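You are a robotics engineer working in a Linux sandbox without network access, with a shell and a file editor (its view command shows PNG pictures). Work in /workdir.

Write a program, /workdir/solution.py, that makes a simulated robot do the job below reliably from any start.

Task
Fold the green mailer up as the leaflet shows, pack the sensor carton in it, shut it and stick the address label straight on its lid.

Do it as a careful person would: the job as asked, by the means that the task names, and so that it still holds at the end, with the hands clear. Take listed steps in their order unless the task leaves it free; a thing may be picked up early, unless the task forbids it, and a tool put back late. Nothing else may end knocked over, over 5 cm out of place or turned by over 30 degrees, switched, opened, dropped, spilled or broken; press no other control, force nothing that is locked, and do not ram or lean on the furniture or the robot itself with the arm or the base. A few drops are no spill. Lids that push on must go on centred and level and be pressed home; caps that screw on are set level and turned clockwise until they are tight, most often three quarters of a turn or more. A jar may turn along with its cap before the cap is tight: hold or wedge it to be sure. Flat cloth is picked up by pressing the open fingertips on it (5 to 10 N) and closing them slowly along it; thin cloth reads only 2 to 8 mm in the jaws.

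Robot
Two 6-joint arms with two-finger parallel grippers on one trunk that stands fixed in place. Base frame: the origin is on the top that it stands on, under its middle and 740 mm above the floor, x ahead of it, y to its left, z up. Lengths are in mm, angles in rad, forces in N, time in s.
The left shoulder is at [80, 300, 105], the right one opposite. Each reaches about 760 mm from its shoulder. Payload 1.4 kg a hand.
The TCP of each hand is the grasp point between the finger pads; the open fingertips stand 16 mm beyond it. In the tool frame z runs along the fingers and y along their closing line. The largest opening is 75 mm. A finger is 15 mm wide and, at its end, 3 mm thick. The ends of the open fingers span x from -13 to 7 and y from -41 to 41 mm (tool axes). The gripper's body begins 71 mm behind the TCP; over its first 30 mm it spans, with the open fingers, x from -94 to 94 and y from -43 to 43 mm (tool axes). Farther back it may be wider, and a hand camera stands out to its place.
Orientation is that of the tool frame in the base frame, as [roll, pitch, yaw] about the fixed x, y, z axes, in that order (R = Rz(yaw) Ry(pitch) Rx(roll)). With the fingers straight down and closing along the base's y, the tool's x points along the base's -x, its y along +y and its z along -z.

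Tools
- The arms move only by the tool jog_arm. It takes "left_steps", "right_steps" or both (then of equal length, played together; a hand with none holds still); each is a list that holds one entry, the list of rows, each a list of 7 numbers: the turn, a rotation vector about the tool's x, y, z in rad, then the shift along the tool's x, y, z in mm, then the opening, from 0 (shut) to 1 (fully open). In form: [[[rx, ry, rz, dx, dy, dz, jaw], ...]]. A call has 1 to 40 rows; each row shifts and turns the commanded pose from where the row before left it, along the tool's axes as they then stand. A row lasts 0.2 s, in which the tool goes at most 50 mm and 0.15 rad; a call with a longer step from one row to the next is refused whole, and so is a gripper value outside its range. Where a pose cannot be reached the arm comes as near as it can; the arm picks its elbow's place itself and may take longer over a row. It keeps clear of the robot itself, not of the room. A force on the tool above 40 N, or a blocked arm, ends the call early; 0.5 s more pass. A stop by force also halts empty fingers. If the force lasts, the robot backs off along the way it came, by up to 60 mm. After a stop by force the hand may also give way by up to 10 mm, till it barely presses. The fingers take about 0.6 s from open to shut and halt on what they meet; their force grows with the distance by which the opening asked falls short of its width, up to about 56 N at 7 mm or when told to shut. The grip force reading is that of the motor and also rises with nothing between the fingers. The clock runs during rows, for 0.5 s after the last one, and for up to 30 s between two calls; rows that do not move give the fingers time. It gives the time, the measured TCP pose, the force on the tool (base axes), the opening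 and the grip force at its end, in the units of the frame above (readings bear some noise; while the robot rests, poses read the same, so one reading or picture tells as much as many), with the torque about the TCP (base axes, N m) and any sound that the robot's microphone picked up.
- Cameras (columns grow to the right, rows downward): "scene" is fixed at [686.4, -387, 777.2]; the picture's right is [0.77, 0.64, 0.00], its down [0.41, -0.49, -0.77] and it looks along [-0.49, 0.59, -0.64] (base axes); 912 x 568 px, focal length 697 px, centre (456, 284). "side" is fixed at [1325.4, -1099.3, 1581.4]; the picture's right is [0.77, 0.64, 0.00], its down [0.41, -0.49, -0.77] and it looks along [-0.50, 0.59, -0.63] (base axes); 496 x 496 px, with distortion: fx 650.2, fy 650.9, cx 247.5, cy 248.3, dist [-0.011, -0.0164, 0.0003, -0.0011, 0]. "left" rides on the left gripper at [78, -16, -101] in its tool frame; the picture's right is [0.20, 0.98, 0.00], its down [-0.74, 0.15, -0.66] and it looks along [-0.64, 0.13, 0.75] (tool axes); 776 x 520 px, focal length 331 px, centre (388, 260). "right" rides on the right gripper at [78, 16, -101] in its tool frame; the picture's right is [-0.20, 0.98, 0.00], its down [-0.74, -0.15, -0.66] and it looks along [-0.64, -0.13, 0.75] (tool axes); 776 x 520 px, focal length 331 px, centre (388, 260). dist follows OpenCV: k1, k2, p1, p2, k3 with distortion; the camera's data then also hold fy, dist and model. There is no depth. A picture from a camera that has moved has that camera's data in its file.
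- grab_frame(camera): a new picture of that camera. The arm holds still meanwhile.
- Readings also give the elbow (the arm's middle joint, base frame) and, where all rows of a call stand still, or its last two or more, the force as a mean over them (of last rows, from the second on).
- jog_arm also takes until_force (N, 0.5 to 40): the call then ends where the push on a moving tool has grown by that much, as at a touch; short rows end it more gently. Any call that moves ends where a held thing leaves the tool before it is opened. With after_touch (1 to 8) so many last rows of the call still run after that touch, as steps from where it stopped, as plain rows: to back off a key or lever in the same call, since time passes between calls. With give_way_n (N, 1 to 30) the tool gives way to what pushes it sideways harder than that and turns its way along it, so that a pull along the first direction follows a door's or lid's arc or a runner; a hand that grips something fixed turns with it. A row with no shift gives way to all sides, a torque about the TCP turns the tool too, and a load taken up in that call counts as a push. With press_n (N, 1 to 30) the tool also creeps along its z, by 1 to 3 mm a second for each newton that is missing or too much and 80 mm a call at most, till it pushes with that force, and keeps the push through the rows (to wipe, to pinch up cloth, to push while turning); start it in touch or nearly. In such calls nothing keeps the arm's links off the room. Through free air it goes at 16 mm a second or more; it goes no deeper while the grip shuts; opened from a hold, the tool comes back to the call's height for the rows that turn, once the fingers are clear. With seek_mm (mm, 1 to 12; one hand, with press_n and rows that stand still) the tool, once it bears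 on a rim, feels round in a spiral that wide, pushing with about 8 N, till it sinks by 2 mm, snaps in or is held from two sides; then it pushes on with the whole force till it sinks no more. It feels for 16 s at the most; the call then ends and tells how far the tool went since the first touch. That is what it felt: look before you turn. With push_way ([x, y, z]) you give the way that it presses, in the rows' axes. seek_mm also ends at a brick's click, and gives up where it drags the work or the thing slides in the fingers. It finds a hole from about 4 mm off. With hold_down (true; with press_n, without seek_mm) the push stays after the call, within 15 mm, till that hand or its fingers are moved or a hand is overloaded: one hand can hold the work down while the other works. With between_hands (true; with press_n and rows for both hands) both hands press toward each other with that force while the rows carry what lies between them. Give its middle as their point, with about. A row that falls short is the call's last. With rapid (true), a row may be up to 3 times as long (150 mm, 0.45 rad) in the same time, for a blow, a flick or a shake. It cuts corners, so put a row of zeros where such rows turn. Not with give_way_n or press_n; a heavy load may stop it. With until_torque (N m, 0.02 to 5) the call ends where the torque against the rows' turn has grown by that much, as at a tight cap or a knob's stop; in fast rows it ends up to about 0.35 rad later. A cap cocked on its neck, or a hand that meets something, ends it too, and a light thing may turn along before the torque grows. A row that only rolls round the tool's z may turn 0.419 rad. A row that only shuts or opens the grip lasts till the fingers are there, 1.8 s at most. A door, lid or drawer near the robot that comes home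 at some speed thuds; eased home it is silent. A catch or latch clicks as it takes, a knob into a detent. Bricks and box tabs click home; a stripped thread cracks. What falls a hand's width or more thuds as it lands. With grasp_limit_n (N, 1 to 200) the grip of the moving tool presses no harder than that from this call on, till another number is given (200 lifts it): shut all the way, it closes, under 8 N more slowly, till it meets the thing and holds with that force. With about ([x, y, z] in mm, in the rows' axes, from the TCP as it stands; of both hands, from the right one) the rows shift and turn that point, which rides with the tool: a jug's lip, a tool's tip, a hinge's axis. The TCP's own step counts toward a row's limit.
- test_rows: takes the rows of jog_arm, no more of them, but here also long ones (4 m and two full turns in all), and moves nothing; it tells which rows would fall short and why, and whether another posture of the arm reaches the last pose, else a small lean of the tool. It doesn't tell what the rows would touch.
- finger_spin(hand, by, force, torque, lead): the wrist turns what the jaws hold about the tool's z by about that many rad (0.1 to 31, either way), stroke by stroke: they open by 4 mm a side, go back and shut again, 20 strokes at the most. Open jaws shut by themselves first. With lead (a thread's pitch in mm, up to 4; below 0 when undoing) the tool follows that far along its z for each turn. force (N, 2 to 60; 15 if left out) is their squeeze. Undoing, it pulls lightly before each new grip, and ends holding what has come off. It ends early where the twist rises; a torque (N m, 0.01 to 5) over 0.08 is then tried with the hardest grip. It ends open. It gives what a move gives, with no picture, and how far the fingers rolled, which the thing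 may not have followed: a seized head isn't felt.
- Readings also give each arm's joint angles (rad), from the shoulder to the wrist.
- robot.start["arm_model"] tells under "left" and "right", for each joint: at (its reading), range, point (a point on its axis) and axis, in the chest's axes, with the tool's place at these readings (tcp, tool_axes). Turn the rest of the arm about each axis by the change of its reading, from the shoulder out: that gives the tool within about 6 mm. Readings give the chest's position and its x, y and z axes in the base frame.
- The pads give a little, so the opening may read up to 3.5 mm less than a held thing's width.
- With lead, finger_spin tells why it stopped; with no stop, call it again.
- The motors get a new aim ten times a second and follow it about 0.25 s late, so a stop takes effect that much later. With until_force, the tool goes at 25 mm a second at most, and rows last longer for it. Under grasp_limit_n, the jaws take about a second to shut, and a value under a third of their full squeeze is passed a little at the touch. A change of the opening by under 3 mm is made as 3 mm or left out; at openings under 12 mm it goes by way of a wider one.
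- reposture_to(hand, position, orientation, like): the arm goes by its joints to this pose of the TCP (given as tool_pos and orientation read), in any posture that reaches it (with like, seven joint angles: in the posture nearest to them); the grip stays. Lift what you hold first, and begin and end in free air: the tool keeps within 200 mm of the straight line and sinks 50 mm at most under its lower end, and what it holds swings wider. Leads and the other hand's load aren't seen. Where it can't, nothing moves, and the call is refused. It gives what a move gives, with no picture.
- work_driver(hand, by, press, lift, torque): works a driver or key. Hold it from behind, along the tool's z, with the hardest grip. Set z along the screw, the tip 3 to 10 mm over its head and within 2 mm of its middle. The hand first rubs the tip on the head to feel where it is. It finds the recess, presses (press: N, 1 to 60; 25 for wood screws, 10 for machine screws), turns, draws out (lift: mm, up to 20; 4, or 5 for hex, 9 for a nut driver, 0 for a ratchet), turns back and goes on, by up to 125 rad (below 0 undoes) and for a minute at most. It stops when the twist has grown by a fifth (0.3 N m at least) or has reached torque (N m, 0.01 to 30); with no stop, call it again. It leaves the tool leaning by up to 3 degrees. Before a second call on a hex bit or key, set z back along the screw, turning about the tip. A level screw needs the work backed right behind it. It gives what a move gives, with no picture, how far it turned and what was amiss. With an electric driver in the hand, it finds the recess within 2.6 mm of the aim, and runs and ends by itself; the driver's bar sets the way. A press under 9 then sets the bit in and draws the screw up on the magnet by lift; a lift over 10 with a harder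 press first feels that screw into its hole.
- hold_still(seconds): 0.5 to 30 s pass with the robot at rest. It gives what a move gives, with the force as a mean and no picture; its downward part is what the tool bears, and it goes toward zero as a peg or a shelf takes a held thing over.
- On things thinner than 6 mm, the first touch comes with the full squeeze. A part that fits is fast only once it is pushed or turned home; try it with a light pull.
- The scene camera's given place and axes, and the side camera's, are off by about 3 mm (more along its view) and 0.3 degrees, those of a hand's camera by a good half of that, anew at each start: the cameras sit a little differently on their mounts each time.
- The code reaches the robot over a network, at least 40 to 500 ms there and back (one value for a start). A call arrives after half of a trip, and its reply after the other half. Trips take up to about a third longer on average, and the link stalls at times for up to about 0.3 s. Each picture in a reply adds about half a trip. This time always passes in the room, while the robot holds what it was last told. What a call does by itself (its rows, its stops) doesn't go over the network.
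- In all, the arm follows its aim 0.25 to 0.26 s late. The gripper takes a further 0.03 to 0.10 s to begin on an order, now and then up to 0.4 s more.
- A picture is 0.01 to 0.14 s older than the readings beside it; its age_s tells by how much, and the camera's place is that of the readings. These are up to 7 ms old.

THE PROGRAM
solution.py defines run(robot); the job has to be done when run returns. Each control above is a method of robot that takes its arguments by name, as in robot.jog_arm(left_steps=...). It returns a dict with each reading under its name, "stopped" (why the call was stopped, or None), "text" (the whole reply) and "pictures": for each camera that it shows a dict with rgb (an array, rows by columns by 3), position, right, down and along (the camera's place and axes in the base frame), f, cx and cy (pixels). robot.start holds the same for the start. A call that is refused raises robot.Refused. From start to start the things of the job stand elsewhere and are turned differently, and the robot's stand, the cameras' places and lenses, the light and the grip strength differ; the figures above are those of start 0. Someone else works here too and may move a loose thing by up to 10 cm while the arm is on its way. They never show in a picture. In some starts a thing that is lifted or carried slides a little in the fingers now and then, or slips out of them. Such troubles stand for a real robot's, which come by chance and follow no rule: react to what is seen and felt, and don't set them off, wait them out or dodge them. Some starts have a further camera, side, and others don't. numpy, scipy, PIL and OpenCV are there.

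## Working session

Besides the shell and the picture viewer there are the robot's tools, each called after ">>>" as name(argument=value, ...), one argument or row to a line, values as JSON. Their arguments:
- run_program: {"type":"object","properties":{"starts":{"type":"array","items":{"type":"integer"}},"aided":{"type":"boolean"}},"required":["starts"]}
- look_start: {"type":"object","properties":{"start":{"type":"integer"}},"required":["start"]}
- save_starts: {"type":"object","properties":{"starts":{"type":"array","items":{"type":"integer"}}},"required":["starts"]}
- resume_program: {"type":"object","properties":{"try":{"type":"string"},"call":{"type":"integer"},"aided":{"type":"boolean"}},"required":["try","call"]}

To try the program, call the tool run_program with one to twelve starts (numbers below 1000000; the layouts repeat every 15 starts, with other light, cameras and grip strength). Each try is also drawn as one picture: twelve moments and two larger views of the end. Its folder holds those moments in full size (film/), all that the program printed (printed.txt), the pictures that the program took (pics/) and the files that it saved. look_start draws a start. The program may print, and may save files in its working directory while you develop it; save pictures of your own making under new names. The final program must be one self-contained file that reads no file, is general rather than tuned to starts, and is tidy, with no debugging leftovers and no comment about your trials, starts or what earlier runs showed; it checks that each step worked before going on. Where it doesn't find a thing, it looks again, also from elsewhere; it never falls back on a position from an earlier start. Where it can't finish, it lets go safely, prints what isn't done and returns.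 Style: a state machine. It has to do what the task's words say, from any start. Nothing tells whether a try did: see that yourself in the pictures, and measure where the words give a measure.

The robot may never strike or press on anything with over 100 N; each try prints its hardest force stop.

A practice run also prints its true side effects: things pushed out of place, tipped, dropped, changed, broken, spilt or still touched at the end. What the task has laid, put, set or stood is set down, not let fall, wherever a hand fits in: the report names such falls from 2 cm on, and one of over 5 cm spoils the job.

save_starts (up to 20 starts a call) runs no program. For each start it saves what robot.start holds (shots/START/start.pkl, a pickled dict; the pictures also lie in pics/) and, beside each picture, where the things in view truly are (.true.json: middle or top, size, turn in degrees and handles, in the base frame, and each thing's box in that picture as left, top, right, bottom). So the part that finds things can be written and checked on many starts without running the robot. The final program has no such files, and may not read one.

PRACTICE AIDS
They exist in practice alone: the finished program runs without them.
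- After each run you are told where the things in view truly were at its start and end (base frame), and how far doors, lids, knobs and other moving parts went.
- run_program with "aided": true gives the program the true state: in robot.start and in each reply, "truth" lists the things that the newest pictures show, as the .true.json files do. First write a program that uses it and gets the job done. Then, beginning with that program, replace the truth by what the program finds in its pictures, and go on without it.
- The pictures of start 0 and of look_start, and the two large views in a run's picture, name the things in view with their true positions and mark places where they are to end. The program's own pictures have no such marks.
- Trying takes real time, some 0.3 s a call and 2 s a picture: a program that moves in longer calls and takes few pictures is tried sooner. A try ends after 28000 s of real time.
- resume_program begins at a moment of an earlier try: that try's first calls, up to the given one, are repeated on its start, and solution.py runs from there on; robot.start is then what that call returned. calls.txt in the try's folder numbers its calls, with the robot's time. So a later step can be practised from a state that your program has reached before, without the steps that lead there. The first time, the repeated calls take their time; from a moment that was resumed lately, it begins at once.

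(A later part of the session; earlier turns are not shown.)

```bash
cd /workdir; cat src/d_fold.py | tail -n +331
```

```text
        self.look(hand)

    def station(self, y):
        """A place of the mailer at the table's edge, its front toward the robot."""
        return vec(max(self.table_edge - 62, min(300, self.table_edge - 45)), y, -180)

    def aside(self, side, more=0):
        """The station for work on one side: the nearer the table's edge, the farther from the working arm."""
        return vec(self.table_edge - 62, side * (50 + more + 2 * max(0, 380 - self.table_edge)), -180)

    def stands_at(self, place, tolerances):
        return (np.abs(self.tracker["base"] - place) < tolerances).all()

    def release(self):
        if self.holding:
            super().release()
            self.expect({"front": min(80, self.tracker.angle("front"))}, 5, 4)

    def take(self, hand, place):
        """Grip the front wall, bring the mailer to a place and hold it down there."""
        self.release()
        rest, side = self.tracker.angle("front"), 1 if hand == RIGHT else -1
        start = self.tracker["base"].copy()
        stages = [self.posed({"front": 89}, start + (place - start) * t) for t in np.linspace(0, 1, 5)]

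        def steps_of(grip):
            return [*self.scoop_steps("front", grip, rest),
                    *(self.grip_step("front", grip, frames) for frames in stages[::2])]

        options = [(lean + v / 2, hand, (((HALF_DEPTH + WALL - 17, side * v), side * lean, -side),))
                   for lean, v in product((30, 37, 44), (38, 46))]
        _, (grip,) = self.approach("take the mailer", steps_of, options)
        self.scoop(hand, "front", grip, rest)
        self.move(hand, [self.grip_step("front", grip, frames, force=-Z) for frames in stages], 16)
        self.trim(hand, self.grip_step("front", grip, stages[-1]), np.eye(3)[:2], 1)
        self.hold_down(hand, 16, 24)
        self.expect({"front": 89}, 3, 6, place)
        self.trace("holds", hand)

    def carry_to(self, place):
        """Slide the mailer to a place with the hand that holds it, and let go."""
        for hand in HANDS:
            self.park(hand)
        (hand, (unloaded, gap)), before = self.holding.popitem(), self.tracker.base()
        self.expect(shift=5, place=place)
        self.play({hand: [(unloaded, 0), (self.tracker.base() @ inv(before) @ unloaded, 0)]}, 12)
        self.draw_off(hand, gap, 45)
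        self.look(hand)

    def fold_front(self, top, place):
        """Bend the front wall over to `top`, and take the mailer to a place on the way back."""
        rest, start = self.tracker.angle("front"), self.tracker["base"].copy()
        settled = max(rest, KEEPS * top)

        def sweep(grip, angles, moved=0.0):
            return [self.grip_step("front", grip, self.posed({"front": angle}, start + (place - start) * moved),
                                   force=-4 * Z) for angle in angles]

        def steps_of(grip, steep):
            yield from self.scoop_steps("front", grip, steep)
            yield from sweep(grip, (100, top)) + sweep(grip, [settled], 1)

        options = [(-extra / 8, hand, (grip, rest + extra))
                   for extra, hand, grip in product((0, 12, 24), HANDS, self.front_grips(28))]
        hand, (grip, steep) = self.approach("fold the front wall", steps_of, options)
        self.scoop(hand, "front", grip, steep)
        self.move(hand, sweep(grip, np.linspace(steep, top, 8)[1:]))
        self.trace("over", hand)
        self.wait(9)
        placed_there = self.grip_step("front", grip, self.posed({"front": settled}, place))
        self.move(hand, sweep(grip, np.linspace(top, settled, 6)[1:]) + [placed_there])
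        self.trim(hand, placed_there, np.eye(3)[:2], 1)
        self.expect({"front": settled}, 4, 6, place)
        self.let_go(hand, "front", grip)
        self.look(hand)

    # The back wall is folded by a wing of the lid: up and past plumb while the other hand holds the mailer,
    # then on while the hand itself pushes the crease onto the table.

    def back_step(self, wing, grip, back, bend, push=0.0, moment=0.0):
        """`push` (N) is downward, `moment` (N mm) is the one that the back wall's crease resists with."""
        frames = self.posed({"back": back, "lid": -LID_BACK * min(1, back / 60), wing: bend})
        forward = (moment / WALL + push * cos(back)) / max(sin(back), 0.5)
        step = self.grip_step(wing, grip, frames, force=forward * frames["base"][:3, 0] - push * Z)
        step.point = apply(inv(step.pose), apply(frames["lid"], (-115, wing[1] * 30, 0)))
        step.touch += ["lid"]
        return step

    def wing_grips(self, hand, leans):
        side = WINGS[hand][1]
        return [((-180, side * 103), side * lean, flip) for lean, flip in product(leans, SIDES)]

    def raise_back(self, hand, top):
        rest, wing = self.tracker.angle("back"), WINGS[hand]

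        def raising(grip, bend, last, count):
            return [self.back_step(wing, grip, rest + (top - rest) * t, bend + (last - bend) * t, 0, 200 * t)
                    for t in np.linspace(0, 1, count)]

        def steps_of(grip, bend, last):
            return [*self.scoop_steps(wing, grip, bend), *raising(grip, bend, last, 4),
                    self.back_step(wing, grip, KEEPS * top, last)]

        options = [(-(bend + last) / 4, hand, (grip, bend, last)) for grip, bend, last
                   in product(self.wing_grips(hand, (-30, -15, 0, 15, 30)), (15, 25, 35, 45), (0, 15, 30))
                   if last <= bend]
        _, (grip, bend, last) = self.approach("raise the back wall", steps_of, options)
        self.scoop(hand, wing, grip, bend)
        self.move(hand, raising(grip, bend, last, 10)[1:])
        self.trace("up", hand)
        self.wait(6)
        self.move(hand, [self.back_step(wing, grip, back, last) for back in np.linspace(top, KEEPS * top, 5)[1:]])
        self.expect({"back": KEEPS * top, "lid": 0, wing: last}, 6, 3)
        self.let_go(hand, wing, grip)
        self.expect({wing: max(0, 0.5 * bend - 8)}, 6, 1)
        self.look(hand)

    def fold_back(self, hand, top):
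        """Stand the back wall plumb, after bending it on to `top` if that is more."""
        rest, wing, held = self.tracker.angle("back"), WINGS[hand], min(top, 112)

        def steps_of(grip, bend, last):
            steps = [*self.scoop_steps(wing, grip, bend), self.back_step(wing, grip, held, bend),
                     self.back_step(wing, grip, top, last)]
            steps[-1].beside = Step(PARKING[opposite(hand)]) if top > held else None
            return steps

        def step(back, slack):
            moment = max(0, 32 + 2 * back - slack)
            push = min(np.interp(back, (70, 110), (3, 12)), max(4, moment / WALL / max(0.01, -cos(back))))
            return self.back_step(wing, grip, back, np.interp(back, (held, 160), (bend, last)), push, moment)

        grips = self.wing_grips(hand, (-60, -45, -30, -15, 15, 22, 30, 45, 60))
        options = [(-(bend - last) / 6, hand, (grip, bend + self.tracker.angle(wing), last))
                   for grip, bend, last in product(grips, (0, 12, 24), (0, -24, -36))]
        _, (grip, bend, last) = self.approach("fold the back wall", steps_of, options)
        self.scoop(hand, wing, grip, bend)
        self.move(hand, [step(back, 0 if top > held else 90) for back in np.linspace(rest, held, 8)[1:]])
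        self.trace("held", hand)
        if top > held:
            self.expect({"back": held, "lid": -LID_BACK, wing: bend}, 6, 2)
            self.release()
            self.park(opposite(hand))
            self.trace("alone", hand)
            self.move(hand, [step(back, 0) for back in np.linspace(held, top, 6)[1:]])
            self.trace("over", hand)
            self.trim(hand, step(top, 0), np.eye(3)[2:])
            self.trace("trimmed", hand)
            self.wait(8)
            self.correction[hand][:] = 0
            self.move(hand, [step(back, 3.5 * (top - back)) for back in np.linspace(top, 94, 7)[1:]])
        self.move(hand, [self.back_step(wing, grip, 94, 0, 0, 80)])
        self.trim(hand, self.back_step(wing, grip, 94, 0))
        self.trace("returned", hand)
        self.wait(3)
        self.expect({"back": 87, "lid": 0, wing: 0}, 6, 6)
        self.let_go(hand, wing, grip)
        self.look(hand)

    # An ear is swept round by the shut fingers.

    def touching(self, name, spot, R, frames):
        """The pose at which the shut fingers just touch the outside of a panel, their tip by `spot`."""
        pose = placed(apply(frames[name], (*spot, 0)), R, TIP)
        fingers = np.vstack([part.cloud for part in self.arms[LEFT].hand_parts(0)[:2]])
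        local = apply(inv(frames[name]) @ pose, fingers)
        depth = local[PANELS[name].depth_inside(local[:, :2]) > -2, 2].max()
        return frame(-frames[name][:3, 2] * depth) @ pose

    def ear_steps(self, name, top, aims, height, count=5):
        """`aims` are the fingers' heading (from straight inward to the back), pitch and roll at EAR_STAGES."""
        panel, rest = PANELS[name], self.tracker.angle(name)
        side, spot = name[1], (np.sign(panel.corners[0, 0]) * (HALF_DEPTH + height), name[1] * 127)
        steps = []
        for angle in [rest - 25, *np.linspace(rest, top, count)]:
            heading, pitch, roll = (np.interp(angle, EAR_STAGES, values) for values in aims)
            R = self.tracker.base()[:3, :3] @ aimed(-side * (90 + heading), pitch, side * roll)
            frames = self.posed({name: angle})
            push = max(0, panel.stiffness * min(angle - rest, 0.42 * angle + 7) / 38)
            steps.append(Step(self.touching(name, spot, R, frames), force=push * frames[name][:3, 2],
                              frames=self.posed({name: max(angle, rest)}), touch=[name]))
        pose = steps[0].pose
        return [Step(frame(-pose[:3, 2] * 35) @ pose)] + steps

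    def fold_ear(self, name, top):
        hand, rest = WORKER[name[1]], self.tracker.angle(name)
        if name[0] == "back ear":
            aims = [(vec(10, 35, 60, 78, 82, 92) + turn, vec(45, 38, 43, 44, 42, 36) + tilt,
                     vec(-60, -85, -120, -145, -158, -180) + roll)
                    for turn, tilt, roll in product((0, -10, -20), (0, -5, 6), (0, -12, 12))]
        else:
            aims = [np.outer(aim, np.ones(6)) for aim in product((10, -5, -20), (35, 50, 65), (0, 90, -90, 180))]
        options = [(-height / 2, hand, (top, aim, height)) for aim, height in product(aims, (14, 20, 26))]
        hand, details = self.approach("fold an ear", partial(self.ear_steps, name), options)
        steps = self.ear_steps(name, *details, 12)
        self.move(hand, steps, 12)
        self.trace("swept", hand)
        self.trim(hand, steps[-1])
        self.trace("trimmed", hand)
        self.wait(7)
        self.expect({name: max(rest, 0.57 * top)}, 6, 2)
        self.tracker.loosen(name[0][:-4], 7 if name[0] == "back ear" else 1)
        self.correction[hand][:] = 0
        self.move(hand, self.ear_steps(name, *details)[::-1], 15)
        self.look(hand)

    # A side flap lies flat. Tipping the mailer onto it by the front wall starts its crease.

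    def tipped(self, side, angle):
        base = self.tracker.base() @ turn_about(vec(0, side * HALF_WIDTH, 0), X, -side * angle)
        angles = {name: self.tracker.angle(name) for name in CREASES}
        return panel_frames(base, {**angles, "front": 88, ("outer", side): max(angle, angles["outer", side])})

    def tip_over(self, side, top):
        self.release()
        rest = self.tracker.angle("front")

        def tipping(grip, angles):
            for angle in angles:
                frames = self.tipped(side, angle)
                step = self.grip_step("front", grip, frames, force=-5 * Z * min(1, angle / 15))
                step.point = apply(inv(step.pose), apply(frames["outer", side], (50, side * 135, 0)))
                yield step

        def steps_of(grip):
            return [*self.scoop_steps("front", grip, rest), *tipping(grip, (0, top / 2, top))]

        options = [(side * grip[0][1] / 8, hand, (grip,)) for hand, grip in product(HANDS, self.front_grips(26))]
        hand, (grip,) = self.approach("tip the mailer", steps_of, options)
        self.scoop(hand, "front", grip, rest)
        self.move(hand, list(tipping(grip, np.linspace(0, top, 7))))
        self.trace("tipped", hand)
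        self.wait(5)
        self.move(hand, list(tipping(grip, np.linspace(top, 0, 7))))
        self.trace("down", hand)
        self.expect({"front": 85, ("outer", side): 0.5 * top}, 7, 8)
        self.let_go(hand, "front", grip)
        self.look(hand)

    # The side is rolled up by the open hand: the upper fingertip leads the inner wall up, over and down
    # into the mailer, and the lower one comes to bear on the outer wall.

    def roll_step(self, side, hold, outer, curl, reach, pitch, gap, push):
        """The upper fingertip is on the inner wall, `reach` from its crease, and pushes it with `push` N."""
        along, first, last, flip = hold
        lean = np.interp(outer + curl, (45, 125), (first, last))
        frames = self.posed({("outer", side): outer, ("top", side): curl, ("inner", side): curl, "lid": -LID_BACK})
        fingers = vec(0, -side * cos(pitch), -sin(pitch)) * cos(lean) - X * sin(lean)
        closing = flip * vec(0, -side * sin(pitch), cos(pitch))
        R = self.tracker.base()[:3, :3] @ np.array([cross(closing, fingers), closing, fingers]).T
        upper = TIP + flip * Y * (gap / 2 + np.interp(curl, (20, 60), (3, 0)))
        wall = frames["inner", side]
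        pose = placed(apply(wall, (along, side * (153 + reach), -7 * sin(lean))), R, upper)
        touch = [(name, side) for name in ("outer", "top", "inner")]
        return Step(pose, gap, push * wall[:3, 2], upper, frames=frames, touch=touch)

    def roll_steps(self, side, hold, low, depth=45):
        rest, outward = self.tracker.angle(("outer", side)), self.tracker.base()[:3, 1] * side
        step = partial(self.roll_step, side, hold)
        if self.tracker.angle(("inner", side)) < 25:
            first = step(rest, 0, 42, low, 14, 0)
            under = frame(-9 * Z) @ first.pose
            lifting = [Step(frame(34 * outward) @ under, 14), Step(under, 14, touch=first.touch), first,
                       step(max(rest, 45), 3, 40, low, 20, 1.5), step(68, 8, 38, low, 45, 2),
                       step(90, 14, 37, low + 4, 66, 3), step(90, 30, 36, 48, 66, 4)]
        else:  # a side that has sprung back is curled: the lower fingertip stands it up
            first = step(90, 30, 54, 38, 75, 0)
            lifting = [Step(frame(55 * outward - 8 * Z) @ first.pose, 75, touch=first.touch), first]
        return lifting + [step(90, 45, 34, 58, 56, 4), step(90, 60, 32, 70, 42, 3), step(90, 72, 33, 82, 32, 2),
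                          step(90, 80, depth, 90, 29, 0)]

    def click_home(self, hand, squeeze):
        """A hard grip takes the tabs across the base to their slots; they sink in as a light one strokes down."""
        self.set_gap(hand, 0, grasp_limit_n=200)
        if self.readings[hand + "_gripper_force"] < 35:
            self.set_gap(hand, 0)
        self.trace("shut", hand)
        unloaded = self.aim[hand]
        if self.gap(hand) < 13:
            self.set_gap(hand, 0, grasp_limit_n=squeeze)
            self.bear(hand, -(3 + squeeze) * Z)
            self.trace("light", hand)
            self.play({hand: [(frame((3 - apply(self.pose(hand), TIP)[2]) * Z) @ self.aim[hand], 0)]}, 2)
            self.trace("down", hand)
            self.play({hand: [(frame((self.pose(hand) - unloaded)[2, 3] * Z) @ unloaded, 0)]}, 8)
        self.draw_off(hand, 29, 0)

    def roll_side(self, side):
        hand, clicks = WORKER[side], self.clicks + 2
        options = [(-abs(last - first) / 8 - low / 6, hand, ((along, first, last, flip), low))
                   for (along, last), first, flip, low
                   in product(((27, 13), (22, 20), (17, 28)), (-10, 0, 10, 20), SIDES, (25, 35, 45))]
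        hand, details = self.approach("roll up a side", partial(self.roll_steps, side), options)
        self.move(hand, self.roll_steps(side, *details), 8)
        for depth, squeeze in ((45, 4), (28, 4), (49, 9), (24, 14)):
            if self.clicks < clicks:
                step = self.roll_steps(side, *details, depth)[-1]
                self.move(hand, [step], 8)
                self.trim(hand, step)
                self.wait(2)
                self.trace("rolled", hand)
                self.click_home(hand, squeeze)
        self.draw_off(hand, 24, 75)
        self.play({hand: [(frame(self.tracker.base()[:3, 1] * side * 80) @ self.aim[hand], 24)]}, 20)
        locked, sprung = ({(name, side): angle for name, angle in state.items()} for state in (LOCKED, SPRUNG))
        self.expect(locked, 3, 3)
        if self.clicks >= clicks or self.tracker.beats([self.view(hand), self.view("scene")], sprung):
            self.tracker.fixed |= set(locked)
            self.look(hand)
        else:
            self.expect(sprung, 7, 0)
            raise Failed("the tabs of a side did not go home")
```

```bash
cd /workdir; cat src/g_job.py; sed -n 150,230p src/b_vision.py
```

```text
from f_label import *
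from collections import Counter


# ---------------------------------------------------------------- the job

MOST_VISITS = 18    # to one state
MOST_FAILURES = 4   # in one state


class Job(Labeller):
    """The state machine. A state checks how things stand, does one step and names the state that comes next."""

    def survey(self):
        """find the table's edge, the mailer, the carton and the label"""
        place, view = self.seek("the mailer", find_blank, [self.view("scene")])
        self.tracker.reset("base", place, [8, 8, 3])
        self.views = [view]
        if not self.tracker.update(self.views):
            raise Failed("did not find the mailer's edges")
        sightings = []
        for what, finder, note in (("the carton", find_carton, self.note_carton),
                                   ("the label", find_label, self.note_label)):
            place, view = self.seek(what, finder, self.views)
            note(place)
            sightings.append((view, finder, note))
        self.floor = 0.0
        views = self.calibrate(LEFT, 4) + self.calibrate(RIGHT, 3) + self.views[-1:]
        self.table_edge = find_table_edge(map(self.tracker.prepare, views))
        for view, finder, note in sightings:
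            self.tracker.locate(view)
            place, sure = finder(view)
            if sure:
                note(place)
        return self.lift_front

    def lift_front(self):
        """lift the front wall"""
        if self.tracker.angle("front") > 31:
            return self.turn_round
        places = [across for across in (0, -25, 25, -45, 45) if 16 < self.overhang(across) < 46]
        if places:
            self.pinch_up(places)
        else:
            self.slide((30 - self.overhang(0)) * X)
        return self.lift_front

    def turn_round(self):
        """turn the mailer's front toward the robot"""
        goal = self.aside(1, 30)
        goal[0] = np.clip(240, goal[0] - 50, goal[0] - 42)
        if self.stands_at(goal, (30, 50, 18)):
            return self.stand_front
        self.drag(goal)
        return self.turn_round

    def stand_front(self):
        """fold the front wall"""
        if self.tracker.angle("front") > 76:
            return self.lift_back
        self.fold_front(142, self.aside(1, 30) - 18 * X)
        return self.stand_front

    def held_for(self, side, aside=0):
        """Whether the other hand holds the mailer for work on this side; if not, it takes hold."""
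        holder = WORKER[-side]
        if holder in self.holding:
            return True
        self.take(holder, self.aside(side, aside))
        return False

    def lift_back(self):
        """lift the back wall"""
        self.release()
        if self.tracker.angle("back") > 28:
            return self.stand_back
        place = self.aside(1, 30) - 18 * X
        if self.stands_at(place, (13, 30, 7)):
            self.pin_down(LEFT)
            self.raise_back(RIGHT, 85)
        else:
            self.take(LEFT, place)
        return self.lift_back

    def stand_back(self):
        """fold the back wall"""
        if self.tracker.angle("back") > 70:
            return self.fold_ears
        if self.held_for(1, 30):
            self.fold_back(RIGHT, 160)
        return self.stand_back

    def fold_ears(self):
        """fold the ears in"""
        for side, ear in product(SIDES, ("back ear", "front ear")):
            if self.tracker.angle((ear, side)) < 55:
                if self.held_for(side):
                    self.fold_ear((ear, side), 148)
                return self.fold_ears
        return self.lock_sides

    def lock_sides(self):
        """roll the side walls over and click them home"""
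        for side in (-1, 1):
            if ("inner", side) not in self.tracker.fixed:
                if min(self.tracker.angle((ear, side)) for ear in ("back ear", "front ear")) < 45:
                    return self.fold_ears
                if self.tracker.angle(("outer", side)) < 18:
                    self.tip_over(side, 52)
                elif self.held_for(side):
                    if self.tracker.angle("back") < 86 and ("inner", -side) not in self.tracker.fixed:
                        self.fold_back(WORKER[side], 94)
                    self.roll_side(side)
                return self.lock_sides
        self.expect({"front": 89, "back": 90}, 1, 0)
        self.tracker.fixed |= {"front", "back"}
        return self.pack_carton

    def pack_carton(self):
        """pack the carton"""
        if self.holding:
            self.carry_to(self.station(0))
        place, _ = self.seek("the carton", find_carton, self.views)
        if (np.abs(apply(inv(self.tracker.base()), (*place[:2], 0))[:2]) < 30).all():
            return self.fold_flaps
        self.riders.clear()
        self.note_carton(place)
        if not self.stands_at(self.station(0), (25, 25, 12)):
            self.take(LEFT, self.station(0))
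        else:
            self.pack()
        return self.pack_carton

    def fold_flaps(self):
        """fold the lid's flaps and lead them in"""
        self.crease_wings(RIGHT)
        self.lean_lid(LEFT)
        self.shut_lid(RIGHT, self.fold_tuck(RIGHT))
        return self.press_home

    def press_home(self):
        """press the lid home"""
        if self.tracker.angle("lid") > 80 and self.tracker.angle("tuck") > 75:
            self.expect(SHUT, 0.5, 2)
            self.tracker.fixed |= set(SHUT)
            return self.take_label
        self.press_lid()
        if self.tracker.angle("lid") <= 80:
            raise Failed("the lid sprang up again")
        return self.press_home

    def take_label(self):
        """take the label from its feeder"""
        self.note_label(self.seek("the label", find_label, self.view_from_above(self.label[:3, 3], (170, 230)))[0])
        self.peel()
        return self.stick_label

    def stick_label(self):
        """stick the label on the lid"""
        amiss = self.offer_label() if self.gap(LEFT) < 5 else None
        if amiss is not None:
            self.lay(amiss)
            return self.check_label
        self.things.pop("label", None)
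        return self.take_label if self.label_on_lid() is None else self.press_label

    def press_label(self):
        """press the label on"""
        self.rub_down()
        return self.check_label

    def check_label(self):
        """find the label straight on the lid"""
        amiss = self.label_on_lid()
        if amiss is None or (np.abs(amiss) > (12, 25, 10)).any():
            raise Failed("the label is not in its place")
        return self.clear_hands

    def clear_hands(self):
        """take the hands away"""
        self.withdraw()

    def withdraw(self):
        """Let go of everything and park the arms."""
        for hand in HANDS:
            if hand not in self.holding and Obstacles(self, hand).room(*self.where(hand)) < 12:
                with suppress(*self.troubles):
                    self.draw_off(hand, max(24, self.gap(hand)), 45)
        with suppress(*self.troubles):
            self.release()
        for hand in HANDS * 2:
            with suppress(*self.troubles):
                self.park(hand)

    def recover(self):
        """Get clear and see anew how things stand."""
        self.things.pop("label", None)
        self.withdraw()
        self.tracker.loosen("base", [12, 12, 6])
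        for name in set(CREASES) - self.tracker.fixed:
            self.tracker.loosen(name, 8 if abs(self.tracker.angle(name)) > 5 else 1)
        for hand in HANDS:
            with suppress(*self.troubles):
                self.calibrate(hand, 1)

    def work(self):
        state, visits, failures = self.survey, Counter(), Counter()
        while state:
            self.trace_state(state)
            visits[state.__name__] += 1
            if visits[state.__name__] > MOST_VISITS or failures[state.__name__] >= MOST_FAILURES:
                self.withdraw()
                print("Not done: could not %s, nor do what comes after that." % state.__doc__)
                return
            try:
                state = state()
            except self.troubles as trouble:
                print("Trying again to %s: %s." % (state.__doc__, trouble))
                failures[state.__name__] += 1
                self.recover()
        print("Done.")


def run(robot):
    Job(robot).work()
            spread.extend(sigmas)

        for hand in HANDS:
            add((hand, "zero"), [0.012, 0.012, 0.012, 0.04, 0.04, 0.04])
            add((hand, "flex"), [1e-6, 0.002, 0.002, 0.006, 0.006, 1e-6], [0, 0.001, 0.001, 0.012, 0.012, 0])
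            add((hand, "stand"), [5, 5, 2.5])
            add((hand, "mount"), [1.0, 1.0, 1.3, 0.003, 0.003, 0.003])
        add(("scene", "mount"), [4, 4, 7, 0.007, 0.007, 0.007])
        add(("scene", "jitter"), [1e-3] * 6)
        add("base", [30, 30, 10])
        for name in CREASES:
            add(name, [0.2])
        for hand in HANDS:
            add((hand, "jitter"), [1e-3] * 6)
        self.x, self.P = np.array(mean, float), np.diag(np.square(spread))
        self.mailer = np.arange(self.slots["base"].start, self.slots[CREASES[-1]].stop)
        self.fixed, self.matched = set(), np.zeros((0, 2), int)

    def __getitem__(self, name):
        return self.x[self.slots[name]]

    def reset(self, name, value, sigma):
        slot = self.slots[name]
        self.x[slot] = value
        self.P[slot, :] = self.P[:, slot] = 0
        self.P[slot, slot] = np.diag(np.broadcast_to(np.square(sigma), len(self[name])))

    def loosen(self, name, sigma):
        slot = self.slots[name]
        self.P[slot, slot] += np.diag(np.broadcast_to(np.square(sigma), len(self[name])))

    def angle(self, name):
        return self[name][0]

    def base(self):
        return level(self["base"])

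    def frames(self):
        return panel_frames(self.base(), {name: self.angle(name) for name in CREASES})

    def joint_errors(self, hand, q):
        return self[hand, "zero"] + self[hand, "flex"] * self.arms[hand].weight_torques(q)

    def true_joints(self, readings, hand):
        q = self.arms[hand].solve(read_pose(readings, hand))
        q = read_joints(readings, hand) if q is None else q
        return q + self.joint_errors(hand, q)

    def true_pose(self, readings, hand):
        return frame(self[hand, "stand"]) @ self.arms[hand].pose(self.true_joints(readings, hand))

    def true_chain(self, hand, q):
        """Like Arm.chain, but where the arm truly is at joint readings q."""
        tool, points, axes = self.arms[hand].chain(q + self.joint_errors(hand, q))
        return frame(self[hand, "stand"]) @ tool, points + self[hand, "stand"], axes

    def joints_for(self, hand, T):
        """The joint readings at which the tool truly has pose T; None if there are none."""
        q = self.arms[hand].solve(frame(-self[hand, "stand"]) @ T)
        q = None if q is None else q - self.joint_errors(hand, q)
        return q if self.arms[hand].margin(q) > 0 else None

    def locate(self, view):
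        """Set the view's camera pose; give how it moves (shift, turn about the origin) with the state."""
        twists = np.zeros((6, len(self.x)))
        camera, pose = view.camera, view.given
        if camera in HANDS:
            q = self.true_joints(view.readings, camera)
            tool, points, axes = self.arms[camera].chain(q)
            pose = frame(self[camera, "stand"]) @ tool @ inv(read_pose(view.readings, camera)) @ pose
            joints = np.vstack([np.cross(points, axes).T, axes.T])
            twists[:, self.slots[camera, "zero"]] = joints
            twists[:, self.slots[camera, "flex"]] = joints * self.arms[camera].weight_torques(q)
            twists[:3, self.slots[camera, "stand"]] = np.eye(3)
        for name in ((camera, "mount"), (camera, "jitter")):
            pose = pose @ frame(self[name][:3], rotv(self[name][3:]))
            R = pose[:3, :3]
            twists[:, self.slots[name]] = np.block([[R, np.cross(pose[:3, 3], R.T).T], [np.zeros((3, 3)), R]])
        view.pose = pose
        return twists
```

```bash
cd /workdir; cat src/e_pack.py; sed -n 230,365p src/b_vision.py
```

```text
from d_fold import *


# ---------------------------------------------------------------- packing and shutting

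STOP = 27     # degrees: the lid, when a half-bent wing stands on its side wall
FOLDED = 150  # degrees: the tuck flap, pinched onto the lid
LEAN = 45     # degrees between the fingers and the wing that they lead down
SHUT = {"lid": 91, "tuck": 89, **{wing: 89 for wing in WINGS.values()}}


class Packer(Folder):
    """Ways to pack the carton and to shut the lid over it."""

    def note_carton(self, place):
        self.carton = place
        self.things["carton"] = apply(level(place), block(CARTON_CORNERS[0], CARTON_CORNERS[-1]))

    def carton_steps(self, lean, flip, turn, tilt, shift, slip=0.0):
        """The carton goes in tilted, so that the hand keeps off the open lid."""
        hold = placed((0, 0, 19), attitude(vec(sin(lean), 0, -cos(lean)), flip * X), TIP)
        goal = self.tracker.base() @ frame((shift, 0, CARD + CARTON[1] / 2 * sin(tilt)), rot(Y, tilt) @ rot(Z, turn))
        start, end = level(self.carton) @ hold, goal @ frame(-slip * X) @ hold
        lifted, over = frame(78 * Z) @ start, frame(goal[:3, 2] * 74) @ end
        touch = ["carton", "base"]
        return [Step(frame(55 * Z) @ start, 75), Step(start, 75, touch=touch),
                *(Step(blend(lifted, over, t), CARTON[1], touch=touch) for t in np.linspace(0, 1, 6)),
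                Step(end, CARTON[1] + 5, frames=self.posed({"lid": -14}), touch=touch)]

    def carry(self, hand, steps, pace):
        self.move(hand, [Step(step.pose) for step in steps], pace)
        if not 47 < self.gap(hand) < 62:
            raise Failed("the carton is not in the fingers")

    def pack(self):
        options = [(-abs(lean) / 10 - abs(tilt - 9) / 2, hand, (lean, flip, turn, tilt, shift))
                   for hand, lean, flip, turn, tilt, shift
                   in product(HANDS, (0, 15, -15), SIDES, (90, -90), (5, 8, 11), (-8, -4, 0, 4))]
        hand, details = self.approach("pack the carton", self.carton_steps, options)
        self.tracker.hide_robot(self.views[0])
        place, sure = fit_carton(self.views[0], level, [self.carton])
        if not sure or np.abs(place - self.carton).max() > 20:
            raise Failed("the carton is not where it was")
        self.note_carton(place)
        steps = self.carton_steps(*details)
        self.move(hand, steps[:1])
        self.trim(hand, steps[0])
        self.move(hand, steps[1:2], 12)
        self.set_gap(hand, 0, grasp_limit_n=30)
        self.trace("gripped", hand)
        del self.things["carton"]
        try:
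            self.carry(hand, steps[2:-1], 20)
            held = self.pose(hand) @ inv(steps[1].pose) @ level(place)
            self.look(hand, covering=[apply(held, CARTON_CORNERS * 1.2)])
            self.tracker.hide_robot(self.views[0])
            slip, sure = fit_carton(self.views[0], lambda n: held @ frame((n[0], 0, n[1] / 2), rot(Y, n[2] / 2)),
                                    [np.zeros(3)])
            self.trace("over", hand, (slip, sure))
            *_, over, down = self.carton_steps(*details, slip[0] * sure)
            self.carry(hand, [over], 10)
            self.trim(hand, over)
            self.carry(hand, [down], 10)
            self.trace("down", hand)
            if self.pose(hand)[2, 3] > down.pose[2, 3] + 22:
                raise Failed("the carton caught on a wall")
        except Failed:
            if self.gap(hand) > 20:
                self.move(hand, [Step(step.pose) for step in steps[-2:0:-1]])
                self.draw_off(hand, 75, 55)
            raise
        self.draw_off(hand, CARTON[1] + 6, 70)
        self.riders["carton"] = apply(level(vec(0, 0, 90), CARD), CARTON_CORNERS)
        self.expect(shift=4)
        self.look(hand)

    # The flaps of the lid spring back too far to enter by themselves. The first hand bends its wing far over,
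    # so that it stays nearly square. The second leans the lid on its own half-bent wing while the first folds
    # the tuck flap onto the lid; then it bends that wing square, and both lead the lid down.

    def wing_step(self, hand, lean, folds, place=None, gap=0.0, back=0.0, push=0.0):
        wing, frames = WINGS[hand], self.posed(folds, place)
        step = self.grip_step(wing, ((-192, wing[1] * 110), wing[1] * lean, wing[1]), frames, gap, force=-push * Z)
        step.pose = step.pose @ frame(-back * Z)
        step.point = apply(inv(step.pose), apply(frames["lid"], (-188, wing[1] * 77, 0)))
        return step

    def wing_phases(self, first, turn):
        """Runs of steps for both hands, each with the seconds to wait after it.

        The mailer is swung aside by `turn` while the first wing is bent farthest.
        """
        second, side, start = opposite(first), WINGS[first][1], self.tracker["base"].copy()
        rests, goal = [self.tracker.angle(WINGS[hand]) for hand in (first, second)], self.station(-25 * side)
        lid = max(0, self.tracker.angle("lid"))

        def stage(angles, moved=1.0, swung=0.0, gaps=(0, 0), back=0.0, lean=25):
            folds = {"lid": lid * (1 - moved), "tuck": -8, WINGS[first]: angles[0], WINGS[second]: angles[1]}
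            place = start + (goal - start) * moved + side * swung * turn * Z
            return paired({first: self.wing_step(first, 26, folds, place, gaps[0], back),
                           second: self.wing_step(second, lean, folds, place, gaps[1], back)})

        over = ((30, 0.2, 0), (60, 0.5, 0.1), (86, 0.8, 0.4), (112, 1, 0.7), (130, 1, 0.9), (144, 1, 1))
        return [([stage(rests, 0, 0, (24, 24), 40), stage(rests, 0, 0, (24, 24))], 0),
                ([stage(rests, 0)], 0),
                ([stage((max(angle, rests[0]), 0), moved, swung) for angle, moved, swung in over], 6),
                ([stage((115, 0), 1, 0.7), stage((95, 0), 1, 0.3), stage((84, 0))], 0),
                ([stage((84, 0), gaps=(0, 16), lean=lean) for lean in (25, 25, 25, LEAN)], 0),
                ([stage((84, 0), lean=LEAN)], 0),
                ([stage((84, angle), lean=LEAN) for angle in (25, 50, 70, 86)], 3),
                ([stage((84, angle), lean=LEAN) for angle in (66, 48)], 0)]

    def together(self, stages, pace, **options):
        if not self.play({hand: self.aims(hand, [stage[hand] for stage in stages]) for hand in HANDS}, pace, **options):
            raise Failed("the hands were stopped at the lid")
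        self.trace("together", LEFT)
        self.trace("", RIGHT)
        if any(stages[-1][hand].gap == 0 and not 1 < self.gap(hand) < 6 for hand in HANDS):
            raise Failed("a wing is not in the fingers")

    def crease_wings(self, first):
        """Ends with the second hand still gripping its wing."""
        def stages_of(turn):
            return [stage for stages, _ in self.wing_phases(first, turn) for stage in stages]

        _, details = self.choose("crease the wings", stages_of, [(-turn / 5, None, (turn,)) for turn in (22, 28, 34)])
        self.trace("wings", None, details)
        for hand in HANDS:
            self.arrive(hand, [stages_of(*details)[0][hand]])
        for stages, seconds in self.wing_phases(first, *details):
            self.together(stages, 12, grasp_limit_n=GRIP)
            if seconds:
                self.wait(seconds)
        self.draw_off(first, 20, 45)
        self.expect({"lid": 0, "tuck": 0, WINGS[first]: 82, WINGS[opposite(first)]: 48}, 5, 5,
                    self.station(-25 * WINGS[first][1]))

    def lean_lid(self, hand):
        self.move(hand, [self.wing_step(hand, LEAN, {"lid": lid, WINGS[hand]: 47}, push=8)
                         for lid in (0, 10, 20, STOP + 2)], 8)
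        self.trace("leans", hand)
        self.expect({"lid": STOP}, 3, 4)
        self.holding[hand] = self.aim[hand], 20
        self.look(opposite(hand))

    def straddle(self, aim, folds, reach, gap, push=0.0, down=0.0, tilt=None):
        """One fingertip is on the tuck flap, `reach` from its crease, and pushes it; the other is over the lid."""
        side, across, lean, flip = aim
        frames, slope = self.posed(folds), folds["lid"] + folds["tuck"]
        tilt = max(0, slope - folds["tuck"] / 2 - 92) if tilt is None else tilt
        R = self.tracker.base()[:3, :3] @ rot(Y, tilt)
        along, closing = R @ vec(0, -side * sin(lean), -cos(lean)), R @ (flip * X)
        front = TIP + flip * Y * (gap / 2 + np.interp(slope - tilt, (60, 120), (3, 0)))
        point = apply(frames["tuck"], (-225 - reach, side * across, 0)) + R @ Z * 6 * sin(lean)
        return Step(placed(point, np.array([cross(closing, along), closing, along]).T, front), gap,
                    push * frames["tuck"][:3, 2] - down * Z, front, frames=frames, touch=["lid", "tuck"])

    def pushing_tuck(self, aim, angle, push=0.0):
        return self.straddle(aim, {"lid": self.tracker.angle("lid"), "tuck": angle},
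                             np.interp(angle, (0, 90), (41, 37)), np.interp(angle, (70, 105), (56, 50)), push)

    def pinching_tuck(self, aim, folds, down):
        return self.straddle(aim, folds, 35, 70 * cos(folds["tuck"] / 2) + 4, down=down)

    def tuck_steps(self, *aim):
        rest, lid = self.tracker.angle("tuck"), self.tracker.angle("lid")
        steps = [self.pushing_tuck(aim, angle) for angle in (rest - 30, *np.linspace(rest, 105, 4))]
        steps[0].frames = self.posed()
        return steps + [self.pinching_tuck(aim, {"lid": lid, "tuck": angle}, 2) for angle in (125, FOLDED)]

    def fold_tuck(self, hand):
        """The fingertip follows the flap round, pushing the harder the less it gives; then the fingers pinch it."""
        side = WINGS[hand][1]
        options = [(lean + across, hand, (side, across, lean, side)) for across, lean in product((25, 32), (43, 47))]
        _, aim = self.approach("fold the tuck flap", self.tuck_steps, options)
        steps = self.tuck_steps(*aim)
        self.trim(hand, steps[0])
        crease = frame((225, 0, -CARD / 2)) @ inv(self.posed()["lid"])
        angle, push = self.tracker.angle("tuck"), 2.0
        for _ in range(24):
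            step = self.pushing_tuck(aim, angle + 12, push)
            self.move(hand, [step], 8, grasp_limit_n=GRIP)
            along, _, out = apply(crease @ self.pose(hand), step.point)
            gained = np.degrees(np.arctan2(out, -along)) + 5 - angle
            angle += max(0, gained)
            push = np.clip(push + (11 - gained) / 8, 1, 12)
            self.trace("tuck %.0f r %.0f f %.1f" % (angle, np.hypot(along, out), push), hand)
            if angle > 102:
                break
        else:
            raise Failed("the tuck flap did not give")
        steps[-2].force = step.force / 2
        self.move(hand, steps[-2:], 8)
        self.trace("pinched", hand)
        self.expect({"tuck": FOLDED}, 6, 2)
        return aim

    def lowering_stages(self, first, aim):
        second = opposite(first)

        def stage(lid, wing, down, push=0.0, gap=0.0, back=0.0):
            folds = {"lid": lid, "tuck": FOLDED, WINGS[second]: wing}
            return paired({first: self.pinching_tuck(aim, folds, down),
                           second: self.wing_step(second, LEAN, folds, None, gap, back, push)})

        return [stage(STOP, 47, 2, 2), *(stage(STOP, wing, 2, 1) for wing in (62, 78, 93)), stage(29, 93, 3, 1),
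                stage(31, 91, 5, 2), stage(37, 90, 5, 2), *(stage(37, 90, 5, 0, 16, back) for back in (0, 0, 0, 50))]

    def bearing_on_lid(self, aim, lid, tilt, gap, push):
        """The fingertip that was over the lid pushes it down; the other one is off the flap."""
        step = self.straddle(aim, {"lid": lid, "tuck": 100}, 35, gap, down=push, tilt=tilt)
        side, across, lean, flip = aim
        step.point = TIP - flip * Y * gap / 2
        point = apply(step.frames["lid"], (-190, side * across, 0)) + 6 * sin(lean) * Z
        step.pose = placed(point, step.pose[:3, :3], step.point)
        return step

    def shutting_steps(self, aim):
        """The pinch is eased as the lid sinks, which lets the flap out behind the front wall. Then the hand
        rocks back about the fingertip on the lid, and that presses it home."""
        return ([self.pinching_tuck(aim, {"lid": lid, "tuck": tuck}, push)
                 for lid, tuck, push in ((48, FOLDED, 5), (58, 146, 6), (66, 137, 6), (73, 124, 6))],
                [self.bearing_on_lid(aim, *stage) for stage in
                 ((74, 30, 39, 6), (75, 17, 44, 6), (78, 5, 50, 6), (84, 5, 52, 7), (92, 5, 54, 8))])

    def shut_lid(self, first, aim):
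        stages = self.lowering_stages(first, aim)
        del self.holding[opposite(first)]
        self.together(stages[:7], 8)
        self.together(stages[7:], 10)
        sinking, pressing = self.shutting_steps(aim)
        self.move(first, sinking, 6)
        self.trace("sunk", first)
        self.trim(first, sinking[-1], np.eye(3)[2:])
        self.trace("trimmed", first)
        self.move(first, pressing[:3], 5, turn=0.07)
        self.trace("rocked", first)
        self.move(first, pressing[3:], 5)
        self.trace("down", first)
        self.riders.clear()
        self.bear_and_leave(first, pressing[-1])

    def bear_and_leave(self, hand, step):
        self.bear(hand, -10 * Z)
        self.trace("pressed", hand)
        self.wait(8)
        self.correction[hand][:] = 0
        self.move(hand, [Step(frame(height * Z) @ step.pose, step.gap) for height in (8, 45)], 8)
        self.trace("off", hand)
        self.expect(SHUT, 3, 4)
        self.look(hand)

    def closing_steps(self, heading, pitch, roll):
        R, lid = self.tracker.base()[:3, :3] @ aimed(180 + heading, pitch, roll), self.tracker.angle("lid")
        steps = []
        for angle, push in [(lid - 15, 0), *((angle, 6) for angle in np.linspace(lid, 92, 4))]:
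            frames = self.posed({"lid": angle, "tuck": 90})
            steps.append(Step(self.touching("lid", (-205, 0), R, frames), force=-push * Z,
                              frames=self.posed({"lid": max(angle, lid)}), touch=["lid", "tuck"]))
        return steps

    def press_lid(self):
        options = [(pitch / 10 - heading / 10, hand, (WINGS[hand][1] * heading, pitch, WINGS[hand][1] * roll))
                   for hand, heading, pitch, roll in product(HANDS, (0, 30), (85, 70, 55), (180, 135, -135))]
        hand, details = self.approach("press the lid home", self.closing_steps, options)
        steps = self.closing_steps(*details)
        self.move(hand, steps, 6)
        self.trace("down", hand)
        self.bear_and_leave(hand, steps[-1])

    def hide_robot(self, view, things=()):
        hulls = list(things)
        capsules = list(MAST)
        for hand, arm in self.arms.items():
            tool, points, axes = arm.chain(self.true_joints(view.readings, hand))
            stand = self[hand, "stand"]
            parts, links = arm.hand_parts(view.readings[hand + "_finger_gap"]), arm.links(points + stand, axes)
            if hand == view.camera:
                parts, links = parts[:5], links[:2]
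            hulls += [apply(tool, part.corners) + stand for part in parts]
            capsules += links
        view.hide(hulls + [np.vstack([a + BALL * r, b + BALL * r]) for a, b, r in capsules])

    def edges(self, view):
        """Where green should end, at cut edges and at the outline: pixels, normals, slopes by the state, panels."""
        twists, frames, eye = self.locate(view), self.frames(), view.pose[:3, 3]
        parts = []
        for i, (name, panel) in enumerate(PANELS.items()):
            T = frames[name]
            face = CARD if apply(inv(T), eye)[2] > CARD / 2 else 0.0
            parts.append((apply(T, panel.spots + face * Z), apply(T, panel.spots + (CARD - face) * Z),
                          panel.normals @ T[:3, :3].T, np.cross(panel.normals, Z) @ T[:3, :3].T,
                          np.full(len(panel.spots), i), panel.cut))
        spots, behind, outs, alongs, owners, cut = map(np.concatenate, zip(*parts))
        pixels = view.project(spots)
        tangents = view.project(spots + alongs * 0.1) - pixels
        normals = tangents[:, ::-1] * (1, -1) / (np.linalg.norm(tangents, axis=1)[:, None] + 1e-9)
        spread = ((view.project(spots + outs * 0.1) - pixels) * normals).sum(1) * 10
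        normals *= np.where(spread < 0, -1, 1)[:, None]
        rim_width = ((view.project(behind) - pixels) * normals).sum(1)
        spots = np.where((~cut & (rim_width > 0))[:, None], behind, spots)
        pixels, local = view.project(spots), apply(inv(view.pose), spots)
        clear = view.sample(view.silhouette(frames), pixels + 2.5 * normals) == 0
        keep = (view.free(pixels) & (local[:, 2] > 25) & (np.abs(spread) > 0.15 * view.f / local[:, 2])
                & (clear | cut & (rim_width > 1.5)) & (view.sample(view.murky, pixels - 4 * normals) == 0))
        for offset in (-3, 0, 4):
            hits = panels_hit(frames, eye, eye + view.rays((pixels + offset * normals)[keep]) * local[keep, 2:])
            hits[owners[keep], np.arange(keep.sum())] = np.inf
            unhidden = hits.min(0) > 1 + (4 if offset > 0 else -1) / local[keep, 2]
            keep[keep] = unhidden | ~cut[keep] & (offset <= 0)
        spots, pixels, normals, local, owners = (a[keep] for a in (spots, pixels, normals, local, owners))
        pull = np.c_[normals, -(normals * local[:, :2]).sum(1) / local[:, 2]] * view.f / local[:, 2:]
        pull = pull @ view.pose[:3, :3].T
        wrench = np.c_[pull, np.cross(spots, pull)]
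        slopes = -wrench @ twists

        def turning(point, axis):
            return np.radians(wrench @ np.r_[cross(point, axis), axis])

        slopes[:, self.slots["base"]] = np.c_[pull[:, :2], turning(frames["base"][:3, 3], Z)]
        for name, moved in CARRIES.items():
            T, panel = frames[name], PANELS[name]
            slopes[:, self.slots[name].start] = moved[owners] * turning(apply(T, panel.crease), T[:3, :3] @ panel.axis)
        return pixels, normals, slopes, owners, np.hypot(1, 1.0 * ~cut[keep] * view.f / local[:, 2])

    def fit(self, views, prior, spread):
        """Pull the state onto the edges in the views; give the information gained and which edges match."""
        stiffness = np.linalg.inv(spread)
        for share in (1, 1, 0.7, 0.5, 0.35, 0.22, 0.12, 0.05, 0, 0):
            information, pull, matched = stiffness.copy(), stiffness @ (prior - self.x), []
            for view in views:
                pixels, normals, slopes, owners, blur = self.edges(view)
                if len(pixels):
                    reach = np.clip(share * 2.5 * np.sqrt(((slopes @ spread) * slopes).sum(1)), 0, 70) + 3.5 * blur
                    misses = view.green_ends(pixels, normals, reach)
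                    miss = np.nan_to_num(misses)
                    variance = 2.2 * blur ** 2 + reach ** 2 / 36
                    weights = np.isfinite(misses) / (1 + (3.5 * miss / reach) ** 2) / variance
                    information += slopes.T @ (slopes * weights[:, None])
                    pull += slopes.T @ (weights * miss)
                    matched.append(np.c_[owners, np.abs(np.nan_to_num(misses, nan=99)) < 1.8 * blur])
            self.x = self.x + np.linalg.solve(information, pull)
        return information, np.vstack([np.zeros((0, 2), int), *matched])

    def overlap(self, views):
        """By how many mm2 the mailer, as estimated, covers more green than other colours."""
        frames = self.frames()
        return sum(view.overlap(frames) for view in views)

    def oddness(self, prior):
        """How unlikely the mailer's state is; a big surprise counts for little more than a small one."""
        misses = (self.x - prior)[self.mailer]
        return (1.5 * np.log1p(misses ** 2 / np.diag(self.P)[self.mailer] / 2) + np.abs(misses) / 12).sum()

    def search(self, views, prior):
        """Shift, turn and fold the estimate by trial until it covers the green."""
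        def score(name, value):
            self[name][:] = value
            return self.overlap(views) / AREA - self.oddness(prior)

        for view in views:
            self.locate(view)
        for sizes in ((40, 40, 20, 10, 5), (8, 4, 2)):
            self["base"][:] = climb(partial(score, "base"), self["base"].copy(), sizes, (1, 1, 0.3))
            for name in CREASES:
                angle = self.angle(name)
                if name not in self.fixed:
                    self[name][0] = max(angle, prior[self.slots[name]][0], angle - 4, angle + 4, *range(-10, 111, 10),
                                        key=partial(score, name))

    def scan(self, views, name):
        """Turn one crease to where most edges are found."""
        def score(angle):
            self[name][0], total = angle, 0.0
            for view in views:
                pixels, normals, slopes, _, blur = self.edges(view)
                if len(pixels):
                    reach = 1.8 * blur + 2 * np.abs(slopes[:, self.slots[name].start])
                    total += (np.isfinite(view.green_ends(pixels, normals, reach)) - 0.5).sum() / 2
            return total + self.overlap(views) / AREA

        self[name][0] = max(range(-8, 111, 4), key=score)

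    def settle(self, views, prior):
        """Fit from the present state on; give its score, the state, the information and the edges that match."""
        surprise = np.zeros(len(prior))
        surprise[self.mailer] = (self.x - prior)[self.mailer]
        surprised = np.abs(surprise) > 2 * np.sqrt(np.diag(self.P))
        information, matched = self.fit(views, prior + surprise * surprised, self.P + np.diag(surprised * 36.0))
        others = np.delete(np.arange(len(prior)), self.mailer)
        drift = (self.x - prior)[others]
        score = (self.overlap(views) / AREA + (matched[:, 1] - 0.4).sum() / 2 - self.oddness(prior)
                 - drift @ np.linalg.solve(self.P[np.ix_(others, others)], drift) / 2)
        return score, self.x.copy(), information, matched

    def beats(self, views, folds):
        """Whether the estimate fits the views clearly better than it would with these other folds."""
        prior = self.x.copy()
        score, self.x = self.settle(views, prior)[0], prior.copy()
        for name, angle in folds.items():
            self[name][0] = angle
        rival, self.x = self.settle(views, self.x.copy())[0], prior
        return score > rival + 14

    def prepare(self, view, things=()):
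```

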